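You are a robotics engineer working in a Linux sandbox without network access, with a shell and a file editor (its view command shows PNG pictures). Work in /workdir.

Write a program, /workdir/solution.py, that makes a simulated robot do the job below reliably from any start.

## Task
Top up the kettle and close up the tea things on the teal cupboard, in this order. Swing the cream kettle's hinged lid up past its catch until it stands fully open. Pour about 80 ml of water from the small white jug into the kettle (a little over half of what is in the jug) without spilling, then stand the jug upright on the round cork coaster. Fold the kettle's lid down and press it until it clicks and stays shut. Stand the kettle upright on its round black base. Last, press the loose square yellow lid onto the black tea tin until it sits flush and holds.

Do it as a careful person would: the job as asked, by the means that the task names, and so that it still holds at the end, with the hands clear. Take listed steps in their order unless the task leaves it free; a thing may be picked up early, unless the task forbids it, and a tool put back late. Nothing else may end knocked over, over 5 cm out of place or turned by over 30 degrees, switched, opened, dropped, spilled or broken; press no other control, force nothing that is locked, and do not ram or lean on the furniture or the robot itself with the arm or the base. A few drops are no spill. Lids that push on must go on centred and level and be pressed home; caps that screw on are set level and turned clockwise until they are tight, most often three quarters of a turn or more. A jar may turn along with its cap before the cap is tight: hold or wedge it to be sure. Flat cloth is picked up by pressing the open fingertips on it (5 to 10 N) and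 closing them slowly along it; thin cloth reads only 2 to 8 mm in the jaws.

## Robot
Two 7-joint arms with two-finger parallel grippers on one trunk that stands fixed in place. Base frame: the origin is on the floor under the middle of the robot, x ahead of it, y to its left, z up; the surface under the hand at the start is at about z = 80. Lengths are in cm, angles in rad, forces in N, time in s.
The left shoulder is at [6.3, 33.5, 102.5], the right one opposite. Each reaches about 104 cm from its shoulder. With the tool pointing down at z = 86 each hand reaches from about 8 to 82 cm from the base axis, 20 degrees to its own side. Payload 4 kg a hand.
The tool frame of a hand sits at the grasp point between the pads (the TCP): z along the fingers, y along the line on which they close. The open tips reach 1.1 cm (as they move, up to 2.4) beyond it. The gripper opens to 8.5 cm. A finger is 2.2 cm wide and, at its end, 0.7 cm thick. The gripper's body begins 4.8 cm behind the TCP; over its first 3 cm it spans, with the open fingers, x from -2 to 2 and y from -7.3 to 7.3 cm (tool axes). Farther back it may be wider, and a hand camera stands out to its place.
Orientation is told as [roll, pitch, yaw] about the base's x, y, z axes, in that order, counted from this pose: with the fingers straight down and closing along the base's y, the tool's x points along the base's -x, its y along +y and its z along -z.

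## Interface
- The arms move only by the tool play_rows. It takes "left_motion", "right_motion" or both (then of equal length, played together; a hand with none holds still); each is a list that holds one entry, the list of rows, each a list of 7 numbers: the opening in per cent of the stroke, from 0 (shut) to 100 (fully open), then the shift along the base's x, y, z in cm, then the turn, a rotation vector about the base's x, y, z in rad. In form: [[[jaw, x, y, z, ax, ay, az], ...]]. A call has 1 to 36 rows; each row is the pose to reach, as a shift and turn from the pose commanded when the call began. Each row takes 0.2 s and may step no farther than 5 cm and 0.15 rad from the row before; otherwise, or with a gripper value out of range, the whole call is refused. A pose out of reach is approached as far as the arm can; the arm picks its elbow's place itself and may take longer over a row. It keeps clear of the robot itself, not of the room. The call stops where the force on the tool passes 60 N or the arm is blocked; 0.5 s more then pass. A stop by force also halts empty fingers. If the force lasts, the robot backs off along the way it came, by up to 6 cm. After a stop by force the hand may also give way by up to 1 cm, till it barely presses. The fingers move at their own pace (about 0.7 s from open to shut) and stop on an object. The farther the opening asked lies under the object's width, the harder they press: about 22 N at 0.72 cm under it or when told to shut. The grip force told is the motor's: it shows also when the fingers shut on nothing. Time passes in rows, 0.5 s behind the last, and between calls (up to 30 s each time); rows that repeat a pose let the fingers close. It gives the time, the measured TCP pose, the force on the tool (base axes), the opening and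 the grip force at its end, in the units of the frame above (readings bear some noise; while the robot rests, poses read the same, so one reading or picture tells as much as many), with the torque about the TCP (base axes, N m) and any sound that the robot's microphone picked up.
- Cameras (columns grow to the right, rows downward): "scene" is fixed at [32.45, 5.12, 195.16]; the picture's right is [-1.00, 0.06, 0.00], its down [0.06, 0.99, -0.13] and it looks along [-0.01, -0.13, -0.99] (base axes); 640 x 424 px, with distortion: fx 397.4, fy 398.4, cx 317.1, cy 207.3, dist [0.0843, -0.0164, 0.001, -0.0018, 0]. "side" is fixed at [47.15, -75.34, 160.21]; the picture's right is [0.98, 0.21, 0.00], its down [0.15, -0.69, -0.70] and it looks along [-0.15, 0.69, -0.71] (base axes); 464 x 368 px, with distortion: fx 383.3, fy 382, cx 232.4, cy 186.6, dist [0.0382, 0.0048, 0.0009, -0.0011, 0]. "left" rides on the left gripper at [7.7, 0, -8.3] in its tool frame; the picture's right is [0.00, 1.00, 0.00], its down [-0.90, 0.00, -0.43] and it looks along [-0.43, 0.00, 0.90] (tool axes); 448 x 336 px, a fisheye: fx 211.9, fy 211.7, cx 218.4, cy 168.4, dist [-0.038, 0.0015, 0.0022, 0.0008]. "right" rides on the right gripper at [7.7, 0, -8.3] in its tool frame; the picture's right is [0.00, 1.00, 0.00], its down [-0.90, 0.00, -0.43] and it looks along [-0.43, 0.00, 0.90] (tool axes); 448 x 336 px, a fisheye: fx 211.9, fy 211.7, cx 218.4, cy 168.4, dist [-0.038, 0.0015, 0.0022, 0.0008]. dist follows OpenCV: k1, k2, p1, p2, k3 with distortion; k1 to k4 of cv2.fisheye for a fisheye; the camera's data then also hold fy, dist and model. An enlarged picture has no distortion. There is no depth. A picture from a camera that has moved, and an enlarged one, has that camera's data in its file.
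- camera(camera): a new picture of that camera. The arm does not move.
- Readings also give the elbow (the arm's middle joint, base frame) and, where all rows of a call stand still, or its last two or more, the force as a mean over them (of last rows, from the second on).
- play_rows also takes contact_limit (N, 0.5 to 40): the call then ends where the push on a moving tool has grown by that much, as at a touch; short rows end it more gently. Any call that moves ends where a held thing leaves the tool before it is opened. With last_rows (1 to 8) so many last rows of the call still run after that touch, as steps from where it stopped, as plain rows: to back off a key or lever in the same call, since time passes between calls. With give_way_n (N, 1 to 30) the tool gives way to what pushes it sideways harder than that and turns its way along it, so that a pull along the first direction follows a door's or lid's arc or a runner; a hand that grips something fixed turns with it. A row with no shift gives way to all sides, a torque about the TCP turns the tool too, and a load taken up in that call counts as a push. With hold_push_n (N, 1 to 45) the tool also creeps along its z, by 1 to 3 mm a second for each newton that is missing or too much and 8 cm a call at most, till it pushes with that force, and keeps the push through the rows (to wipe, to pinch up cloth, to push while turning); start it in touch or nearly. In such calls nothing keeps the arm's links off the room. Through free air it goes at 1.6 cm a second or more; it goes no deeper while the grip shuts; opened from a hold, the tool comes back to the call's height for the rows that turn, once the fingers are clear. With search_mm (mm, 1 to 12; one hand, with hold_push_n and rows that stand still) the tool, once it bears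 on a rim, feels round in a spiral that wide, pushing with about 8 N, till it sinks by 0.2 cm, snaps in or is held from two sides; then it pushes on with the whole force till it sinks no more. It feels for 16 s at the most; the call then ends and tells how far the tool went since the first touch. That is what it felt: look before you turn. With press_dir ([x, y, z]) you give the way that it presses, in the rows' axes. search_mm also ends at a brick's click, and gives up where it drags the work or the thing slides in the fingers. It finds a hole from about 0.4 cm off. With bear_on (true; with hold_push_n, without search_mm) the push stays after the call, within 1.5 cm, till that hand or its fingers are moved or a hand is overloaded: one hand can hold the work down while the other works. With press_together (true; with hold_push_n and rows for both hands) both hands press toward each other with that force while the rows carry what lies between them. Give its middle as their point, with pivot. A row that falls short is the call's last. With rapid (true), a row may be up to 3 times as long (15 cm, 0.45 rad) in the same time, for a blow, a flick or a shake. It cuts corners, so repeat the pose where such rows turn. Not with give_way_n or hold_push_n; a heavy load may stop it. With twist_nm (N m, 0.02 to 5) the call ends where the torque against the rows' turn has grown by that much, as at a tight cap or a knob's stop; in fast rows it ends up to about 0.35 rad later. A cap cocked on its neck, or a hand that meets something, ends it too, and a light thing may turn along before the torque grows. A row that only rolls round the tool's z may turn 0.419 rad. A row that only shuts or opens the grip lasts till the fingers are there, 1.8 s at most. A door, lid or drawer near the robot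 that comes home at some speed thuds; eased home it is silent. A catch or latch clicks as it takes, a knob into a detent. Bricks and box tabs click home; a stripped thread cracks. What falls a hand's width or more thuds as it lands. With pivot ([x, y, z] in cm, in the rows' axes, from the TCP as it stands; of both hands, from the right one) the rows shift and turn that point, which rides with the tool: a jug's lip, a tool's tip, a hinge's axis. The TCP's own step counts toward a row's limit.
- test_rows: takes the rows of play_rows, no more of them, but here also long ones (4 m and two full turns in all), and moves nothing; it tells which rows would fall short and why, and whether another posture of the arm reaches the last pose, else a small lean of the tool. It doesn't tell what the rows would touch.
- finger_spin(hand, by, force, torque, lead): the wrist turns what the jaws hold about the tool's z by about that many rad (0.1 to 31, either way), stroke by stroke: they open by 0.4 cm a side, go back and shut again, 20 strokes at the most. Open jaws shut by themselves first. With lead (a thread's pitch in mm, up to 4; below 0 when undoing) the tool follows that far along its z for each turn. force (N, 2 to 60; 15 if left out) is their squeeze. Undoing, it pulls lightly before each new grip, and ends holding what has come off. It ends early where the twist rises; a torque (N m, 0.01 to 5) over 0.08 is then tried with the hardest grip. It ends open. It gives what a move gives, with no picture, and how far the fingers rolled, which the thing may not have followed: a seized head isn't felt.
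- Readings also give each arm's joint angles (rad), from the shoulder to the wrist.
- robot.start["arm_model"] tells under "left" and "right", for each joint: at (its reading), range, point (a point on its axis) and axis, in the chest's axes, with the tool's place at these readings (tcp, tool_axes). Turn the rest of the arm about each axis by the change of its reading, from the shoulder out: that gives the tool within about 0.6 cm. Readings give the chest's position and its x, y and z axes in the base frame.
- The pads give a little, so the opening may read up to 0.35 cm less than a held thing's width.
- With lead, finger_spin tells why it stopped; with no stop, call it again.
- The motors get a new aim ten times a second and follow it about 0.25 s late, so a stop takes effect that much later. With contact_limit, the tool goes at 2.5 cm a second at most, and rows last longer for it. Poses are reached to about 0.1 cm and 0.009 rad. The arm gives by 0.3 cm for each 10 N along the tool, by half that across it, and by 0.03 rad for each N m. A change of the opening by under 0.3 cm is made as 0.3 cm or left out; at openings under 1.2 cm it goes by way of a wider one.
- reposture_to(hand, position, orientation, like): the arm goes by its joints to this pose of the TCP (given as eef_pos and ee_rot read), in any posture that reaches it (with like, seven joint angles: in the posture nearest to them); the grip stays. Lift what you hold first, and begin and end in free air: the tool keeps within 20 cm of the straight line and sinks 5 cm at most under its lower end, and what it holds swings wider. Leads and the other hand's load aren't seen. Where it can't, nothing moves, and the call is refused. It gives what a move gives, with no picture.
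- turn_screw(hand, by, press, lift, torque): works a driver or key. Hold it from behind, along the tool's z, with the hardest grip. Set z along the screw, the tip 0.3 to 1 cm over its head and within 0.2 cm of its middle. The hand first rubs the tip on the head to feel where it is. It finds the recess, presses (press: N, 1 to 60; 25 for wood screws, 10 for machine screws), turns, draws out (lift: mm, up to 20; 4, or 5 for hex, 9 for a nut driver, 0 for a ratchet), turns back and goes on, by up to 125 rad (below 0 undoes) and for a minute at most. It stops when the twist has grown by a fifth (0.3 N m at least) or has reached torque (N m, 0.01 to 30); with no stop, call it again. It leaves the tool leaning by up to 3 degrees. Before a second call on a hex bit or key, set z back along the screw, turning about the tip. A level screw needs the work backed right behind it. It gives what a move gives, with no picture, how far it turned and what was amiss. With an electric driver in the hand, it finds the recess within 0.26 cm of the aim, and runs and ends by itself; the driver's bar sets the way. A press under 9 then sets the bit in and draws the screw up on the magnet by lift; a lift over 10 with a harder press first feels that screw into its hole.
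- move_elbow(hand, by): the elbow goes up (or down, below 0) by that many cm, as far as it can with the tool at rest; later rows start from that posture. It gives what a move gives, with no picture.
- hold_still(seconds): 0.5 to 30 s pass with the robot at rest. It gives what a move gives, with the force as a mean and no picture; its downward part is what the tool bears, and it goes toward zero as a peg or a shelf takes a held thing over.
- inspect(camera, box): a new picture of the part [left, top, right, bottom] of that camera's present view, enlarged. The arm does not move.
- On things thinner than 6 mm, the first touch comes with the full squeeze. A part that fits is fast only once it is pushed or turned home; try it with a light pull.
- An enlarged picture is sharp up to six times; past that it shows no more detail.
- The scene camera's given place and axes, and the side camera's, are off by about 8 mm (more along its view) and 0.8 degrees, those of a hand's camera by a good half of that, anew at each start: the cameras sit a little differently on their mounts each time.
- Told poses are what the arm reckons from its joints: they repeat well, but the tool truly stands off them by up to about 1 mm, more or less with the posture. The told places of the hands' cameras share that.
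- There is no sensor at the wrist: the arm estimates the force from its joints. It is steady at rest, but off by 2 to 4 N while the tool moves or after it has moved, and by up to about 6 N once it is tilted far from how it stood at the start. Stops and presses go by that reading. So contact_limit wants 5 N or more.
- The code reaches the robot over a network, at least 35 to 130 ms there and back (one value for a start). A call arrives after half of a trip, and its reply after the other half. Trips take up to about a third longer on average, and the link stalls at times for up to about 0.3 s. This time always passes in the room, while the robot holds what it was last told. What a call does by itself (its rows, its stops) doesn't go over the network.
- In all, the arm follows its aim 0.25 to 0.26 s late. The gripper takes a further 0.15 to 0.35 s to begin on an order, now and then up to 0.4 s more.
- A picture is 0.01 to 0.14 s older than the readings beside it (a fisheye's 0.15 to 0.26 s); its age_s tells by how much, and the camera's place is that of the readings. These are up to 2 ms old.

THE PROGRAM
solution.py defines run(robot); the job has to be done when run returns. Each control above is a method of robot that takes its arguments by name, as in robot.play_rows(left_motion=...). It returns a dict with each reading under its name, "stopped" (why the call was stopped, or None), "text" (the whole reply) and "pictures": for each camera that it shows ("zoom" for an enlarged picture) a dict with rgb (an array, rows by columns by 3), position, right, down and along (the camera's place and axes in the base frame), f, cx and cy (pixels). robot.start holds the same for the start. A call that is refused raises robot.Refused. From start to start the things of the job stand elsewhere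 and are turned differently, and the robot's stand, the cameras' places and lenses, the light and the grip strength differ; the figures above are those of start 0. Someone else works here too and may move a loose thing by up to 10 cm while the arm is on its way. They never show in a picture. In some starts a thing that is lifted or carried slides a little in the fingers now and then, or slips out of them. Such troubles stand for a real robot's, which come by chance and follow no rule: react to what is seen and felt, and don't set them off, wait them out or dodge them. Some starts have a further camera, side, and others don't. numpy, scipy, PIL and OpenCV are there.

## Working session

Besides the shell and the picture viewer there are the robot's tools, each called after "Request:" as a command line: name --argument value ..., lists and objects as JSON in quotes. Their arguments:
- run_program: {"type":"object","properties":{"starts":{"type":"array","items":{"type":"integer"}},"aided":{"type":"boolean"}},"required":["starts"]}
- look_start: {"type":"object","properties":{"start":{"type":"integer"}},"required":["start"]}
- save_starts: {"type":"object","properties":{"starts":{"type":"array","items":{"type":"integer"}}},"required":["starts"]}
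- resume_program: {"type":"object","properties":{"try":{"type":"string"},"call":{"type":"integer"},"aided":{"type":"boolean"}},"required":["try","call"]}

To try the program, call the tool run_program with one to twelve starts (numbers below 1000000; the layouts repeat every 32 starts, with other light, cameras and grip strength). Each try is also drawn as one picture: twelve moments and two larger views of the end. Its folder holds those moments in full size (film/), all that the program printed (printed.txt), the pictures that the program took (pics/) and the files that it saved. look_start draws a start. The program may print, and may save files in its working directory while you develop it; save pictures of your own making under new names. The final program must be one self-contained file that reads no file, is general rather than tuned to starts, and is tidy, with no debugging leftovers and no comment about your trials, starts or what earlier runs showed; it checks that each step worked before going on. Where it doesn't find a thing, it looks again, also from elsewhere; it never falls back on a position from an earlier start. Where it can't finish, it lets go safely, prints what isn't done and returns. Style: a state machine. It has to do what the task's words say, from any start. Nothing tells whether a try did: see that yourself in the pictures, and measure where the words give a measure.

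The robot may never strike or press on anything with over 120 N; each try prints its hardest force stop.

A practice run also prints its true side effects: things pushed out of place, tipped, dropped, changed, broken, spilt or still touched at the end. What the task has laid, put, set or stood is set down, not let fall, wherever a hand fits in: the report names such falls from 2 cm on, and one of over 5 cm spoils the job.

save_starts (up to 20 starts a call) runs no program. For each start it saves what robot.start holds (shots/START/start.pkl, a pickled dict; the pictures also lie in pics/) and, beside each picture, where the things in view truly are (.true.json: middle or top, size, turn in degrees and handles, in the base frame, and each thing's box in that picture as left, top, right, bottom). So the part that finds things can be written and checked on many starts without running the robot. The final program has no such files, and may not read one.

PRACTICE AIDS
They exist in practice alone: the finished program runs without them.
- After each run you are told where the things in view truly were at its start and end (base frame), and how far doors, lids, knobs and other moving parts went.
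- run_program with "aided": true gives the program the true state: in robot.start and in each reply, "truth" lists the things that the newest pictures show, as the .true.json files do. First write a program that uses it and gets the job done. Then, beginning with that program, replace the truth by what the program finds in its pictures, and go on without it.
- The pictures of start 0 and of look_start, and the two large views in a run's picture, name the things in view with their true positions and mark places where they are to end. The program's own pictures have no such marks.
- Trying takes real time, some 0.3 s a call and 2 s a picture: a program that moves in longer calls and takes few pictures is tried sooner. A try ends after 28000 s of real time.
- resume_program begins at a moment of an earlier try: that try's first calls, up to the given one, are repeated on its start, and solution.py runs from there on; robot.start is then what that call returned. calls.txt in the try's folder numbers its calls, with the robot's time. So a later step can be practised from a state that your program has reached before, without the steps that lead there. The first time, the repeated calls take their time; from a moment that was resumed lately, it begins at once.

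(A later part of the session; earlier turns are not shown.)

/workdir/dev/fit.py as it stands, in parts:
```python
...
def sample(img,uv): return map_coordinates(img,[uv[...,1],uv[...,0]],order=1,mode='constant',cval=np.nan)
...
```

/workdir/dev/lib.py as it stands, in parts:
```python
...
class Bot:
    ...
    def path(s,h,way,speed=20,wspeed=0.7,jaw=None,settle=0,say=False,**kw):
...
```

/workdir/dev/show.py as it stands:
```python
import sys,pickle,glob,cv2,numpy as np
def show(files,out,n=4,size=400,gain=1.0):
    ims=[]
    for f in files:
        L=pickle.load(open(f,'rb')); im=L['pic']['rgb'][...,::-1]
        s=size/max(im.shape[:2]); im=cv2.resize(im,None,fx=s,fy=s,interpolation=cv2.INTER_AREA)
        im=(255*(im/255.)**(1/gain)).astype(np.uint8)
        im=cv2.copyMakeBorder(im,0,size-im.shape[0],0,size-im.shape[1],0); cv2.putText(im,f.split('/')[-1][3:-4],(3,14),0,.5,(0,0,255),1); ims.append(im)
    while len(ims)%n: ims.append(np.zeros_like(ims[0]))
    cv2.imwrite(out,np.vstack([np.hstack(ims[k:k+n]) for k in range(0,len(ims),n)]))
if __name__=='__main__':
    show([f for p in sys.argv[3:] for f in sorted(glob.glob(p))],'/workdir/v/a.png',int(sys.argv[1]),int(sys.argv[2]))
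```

Request:
resume_program --try "023_start74" --call 83 --aided true

```text
start 74: the program ran to its end; ended at 207 s after 15 calls; force stops 0; side effects: none; picture: runs/025_start74/film.png
truly, at the start (base frame, cm): kettle lid middle [53.3, -17.1, 99.9], turned to -0.0 degrees (shut 0.0, open 82.0); milk jug middle [32.4, 1.0, 85.0], turned 89.0 degrees; kettle middle [55.8, -15.8, 89.8], turned 28.0 degrees; coaster middle [32.5, 20.2, 80.3], turned 59.0 degrees; electric kettle base top [51.3, -39.3, 81.9], turned -135.0 degrees; tea tin middle [47.6, 2.9, 85.6], turned -158.0 degrees; lid middle [46.0, 22.0, 80.9], turned 0.0 degrees
truly, at the end (base frame, cm): kettle lid middle [57.8, -14.8, 105.6], turned to 81.9 degrees (shut 0.0, open 82.0); milk jug middle [34.4, 19.0, 85.6], turned -29.0 degrees; kettle middle [55.9, -15.8, 89.8], turned 28.0 degrees; coaster middle [32.5, 20.2, 80.3], turned 59.0 degrees; electric kettle base top [51.3, -39.3, 81.9], turned -135.0 degrees; tea tin middle [47.6, 2.9, 85.6], turned -158.0 degrees; lid middle [46.0, 22.0, 80.9], turned 0.0 degrees; teaspoon middle [35.0, 32.0, 80.7], turned 10.0 degrees; dial middle [57.0, 33.0, 84.8], turned to 0.0 degrees (shut 0.0, open 355.0); kitchen timer middle [57.0, 33.0, 81.7], turned -90.0 degrees; kettle plug middle [66.8, -51.0, 98.0], turned -90.0 degrees; kettle cord middle [57.4, -48.9, 85.3]; kettle base middle [51.3, -39.3, 81.4], turned 135.0 degrees; left tea cupboard door middle [25.4, 18.9, 44.1], turned to 0.0 degrees (shut 0.0, open 108.0)
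truly, parts that move: kettle lid turns from 0 (shut) to 82 (open) degrees: -0 at the start, -0 to 81.9 on the way, 81.9 at the end; dial turns from 0 (shut) to 355 (open) degrees: 0 at the start, 0 to 0 on the way, 0 at the end; left tea cupboard door turns from 0 (shut) to 108 (open) degrees: 0 at the start, 0 to 0 on the way, 0 at the end
a [32.58 20.38 87.67] 6.76 [0.3, -2.6, 1.2] [34.1, 19.3, 85.8] -30.0 4
b [32.59 20.39 87.65] 7.71 [0.6, -2.6, 0.3] [34.2, 19.1, 85.8] -30.0 2
low [32.63 20.37 86.87] 7.71 [2.3, -2.8, 2.7] [34.4, 19.0, 85.6] -30.0 0
b2 [32.57 20.45 86.89] 8.11 [1.2, -2.5, 1.5] [34.4, 19.0, 85.6] -29.0 0
c0 [31.82 19.17 87.25] 8.11 [1.3, -1.2, 0.6] [34.4, 19.0, 85.6] -29.0 0
c1 [31.11 17.92 87.61] 8.11 [1.8, -1.5, 0.0] [34.4, 19.0, 85.6] -29.0 0
c2 [30.37 16.67 88.03] 8.11 [1.6, -1.1, 0.7] [34.4, 19.0, 85.6] -29.0 0
c3 [29.63 15.35 88.51] 8.11 [1.2, -2.0, 1.3] [34.4, 19.0, 85.6] -29.0 0
```

```bash
cd /workdir; ls -d runs/02[0-3]*; for d in runs/02[0-3]*; do ls $d/*.pkl; done | sed 's/.*pic[0-9]*_//' | sort | uniq -c; python dev/show.py 4 448 'runs/023_start66/pic00[2367]*' 'runs/023_start76/pic00[2367]*' 'runs/023_start85/pic00[2367]*'
```

```text
runs/020_start35
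runs/020_start41
runs/021_start64
runs/021_start65
runs/021_start66
runs/021_start68
runs/021_start69
runs/021_start70
runs/021_start71
runs/021_start74
runs/021_start75
runs/021_start76
runs/022_start69
runs/023_start66
runs/023_start67
runs/023_start70
runs/023_start72
runs/023_start74
runs/023_start76
runs/023_start80
runs/023_start82
runs/023_start85
runs/023_start88
      8 centre_jug_coaster.pkl
     13 centre_kettle_base.pkl
     24 correction_jug.pkl
     42 correction_kettle.pkl
     13 correction_lid.pkl
     13 correction_tin.pkl
     88 finger.pkl
    110 held_jug.pkl
     43 held_kettle.pkl
     38 held_lid.pkl
      8 move_kettle_base.pkl
      6 put_tin.pkl
     19 reach_jug.pkl
     36 reach_kettle.pkl
      6 reach_lid.pkl
     52 scene.pkl
     19 set_lid_lid.pkl
     23 study_base.pkl
     28 study_coaster.pkl
     73 study_jug.pkl
    100 study_kettle.pkl
     38 study_lid.pkl
     19 study_tin.pkl
    204 survey.pkl
```

View /workdir/v/a.png

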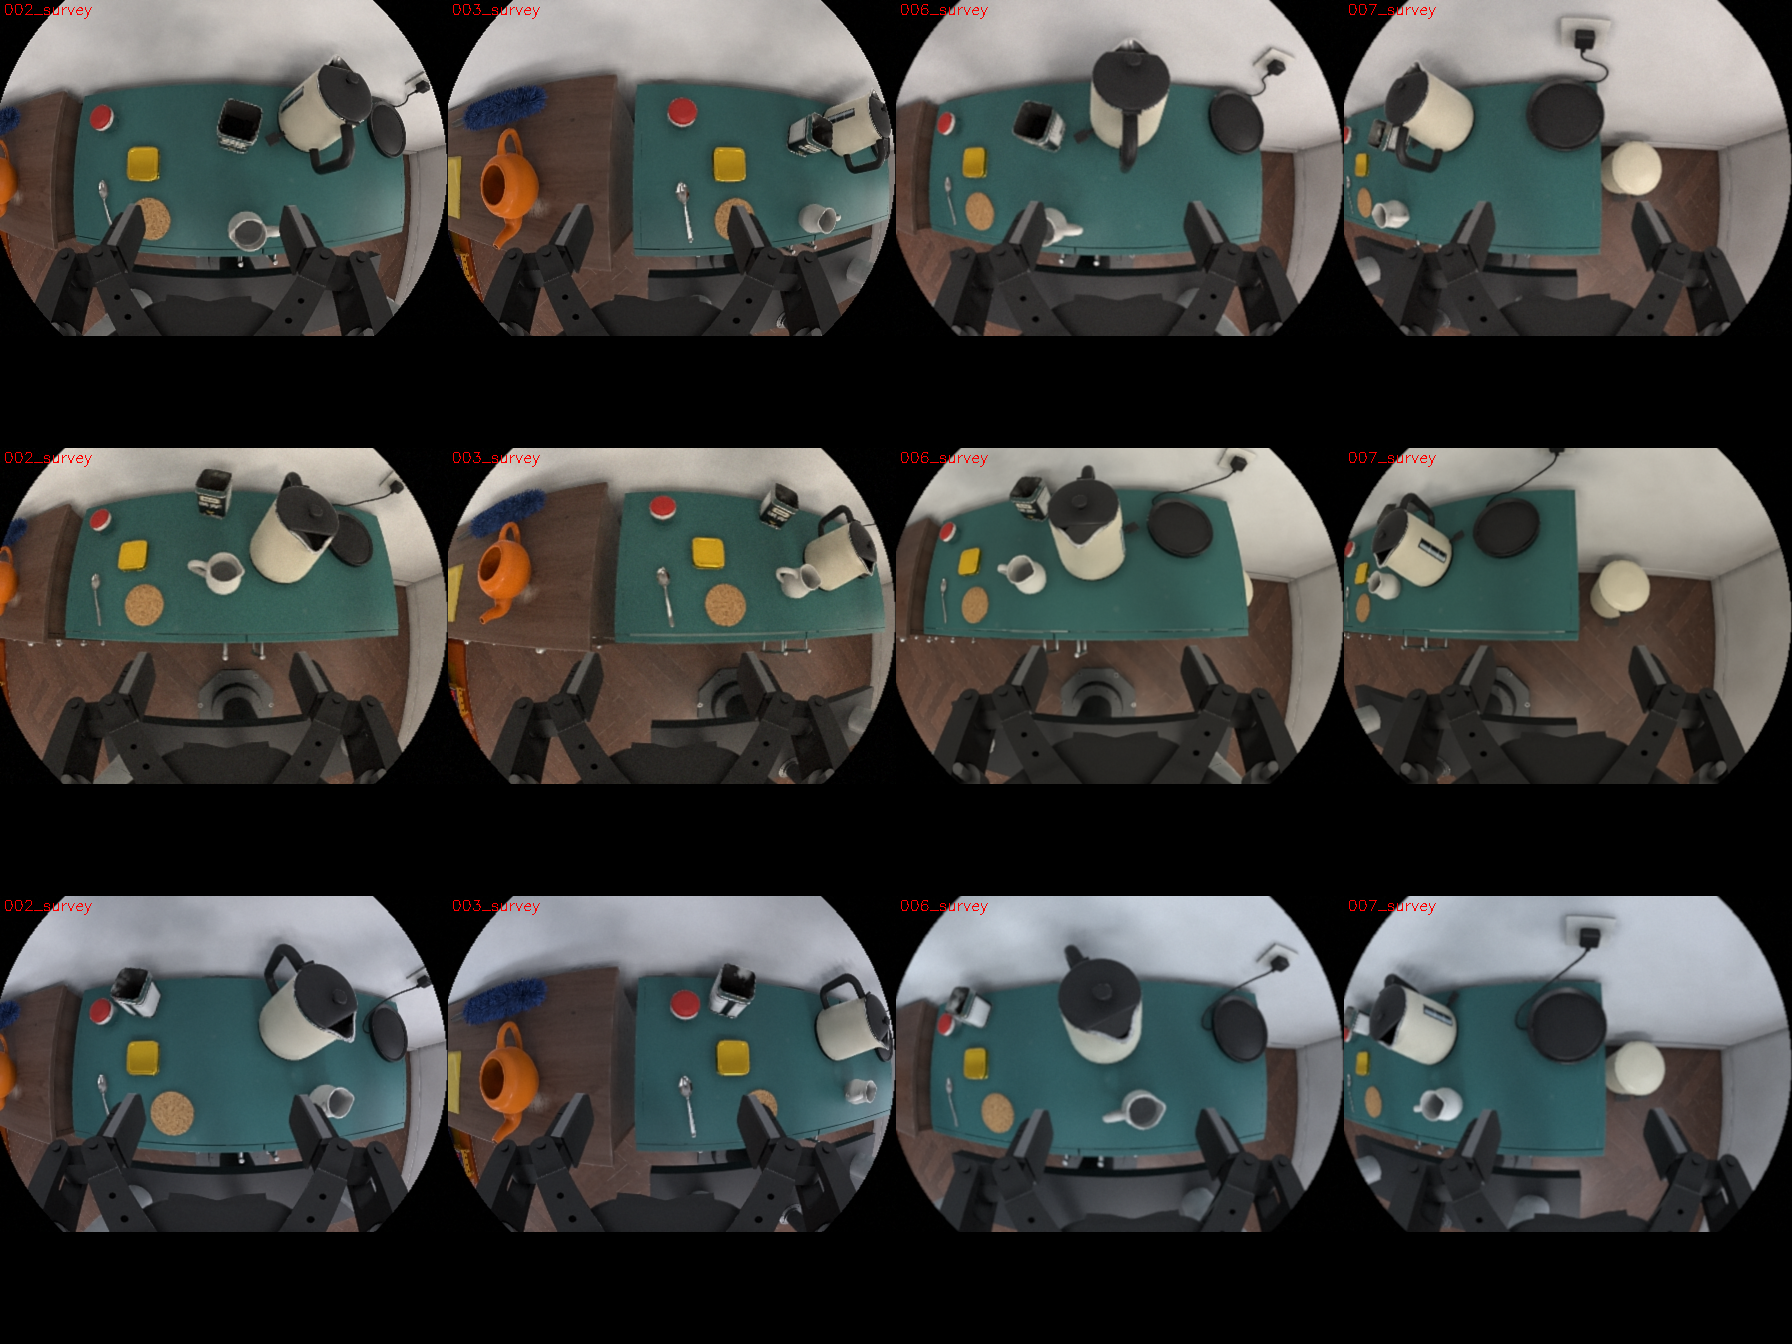

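```bash
cd /workdir; python - <<'E'
import sys,glob; sys.path.insert(0,'dev')
from show import show
import random
random.seed(1)
fs=[]
for t,n in (('study_kettle',10),('correction_kettle',10),('held_kettle',5)):
    fs+=random.sample(sorted(glob.glob(f'runs/023*/pic*_{t}.pkl')),n)
show(fs,'v/a.png',5,340)
E
```

```text
(no output)
```

View /workdir/v/a.png

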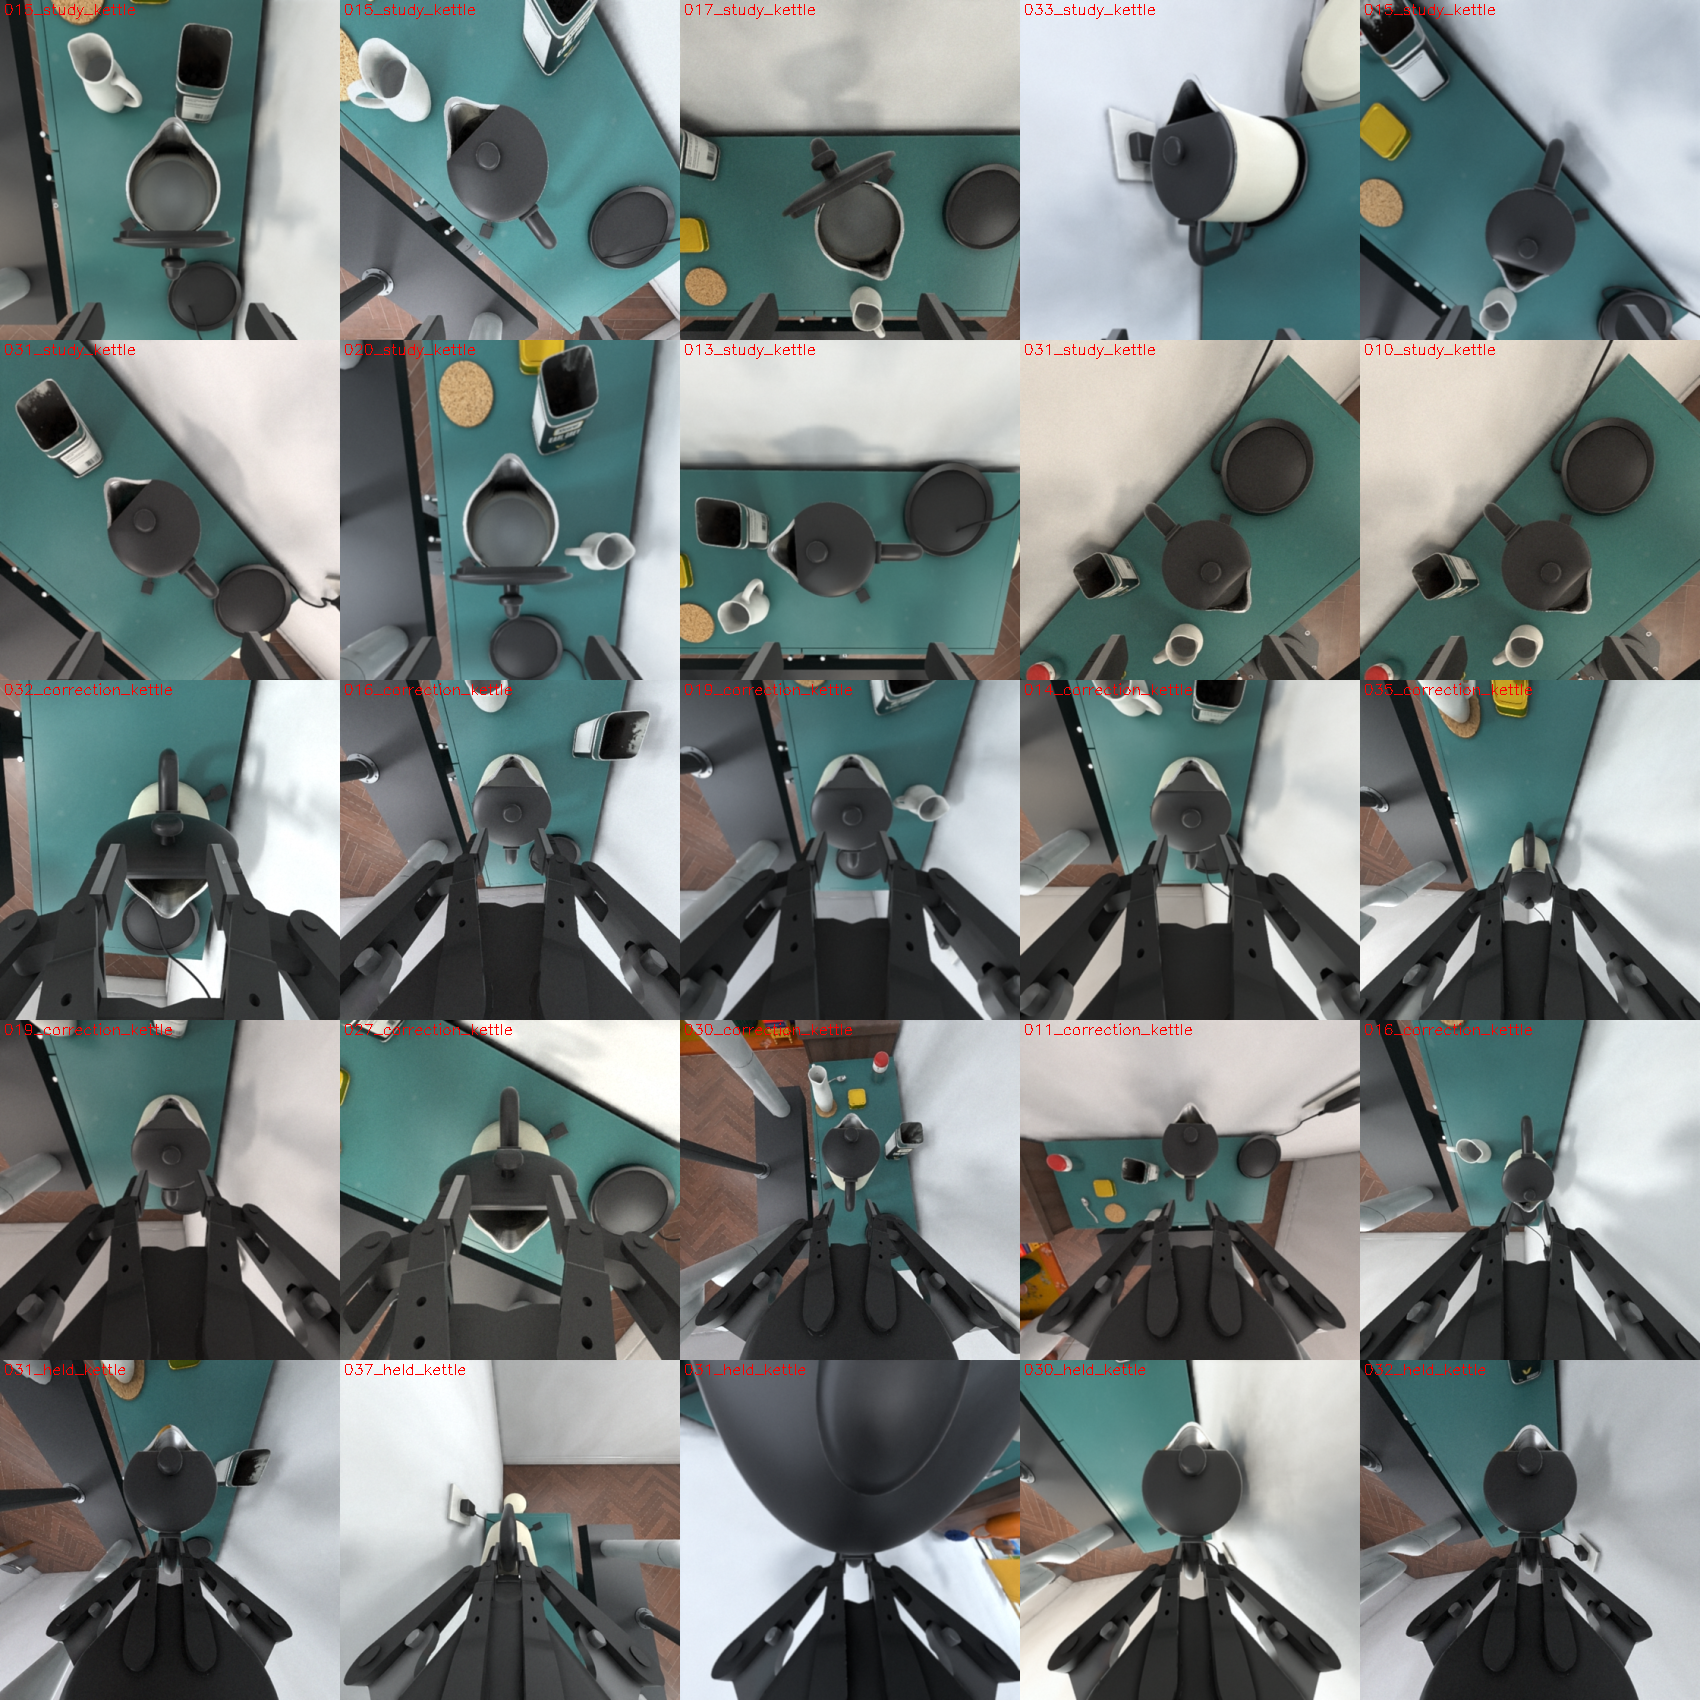

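```bash
cd /workdir; python - <<'E'
import sys,glob; sys.path.insert(0,'dev')
from show import show
import random
random.seed(2)
fs=[]
for t,n in (('study_jug',4),('correction_jug',3),('held_jug',3),('study_base',4),('study_coaster',2),('study_tin',3),('correction_tin',3),('study_lid',4),('correction_lid',2),('held_lid',2)):
    fs+=random.sample(sorted(glob.glob(f'runs/023*/pic*_{t}.pkl')),n)
show(fs,'v/a.png',6,300)
E
```

```text
(no output)
```

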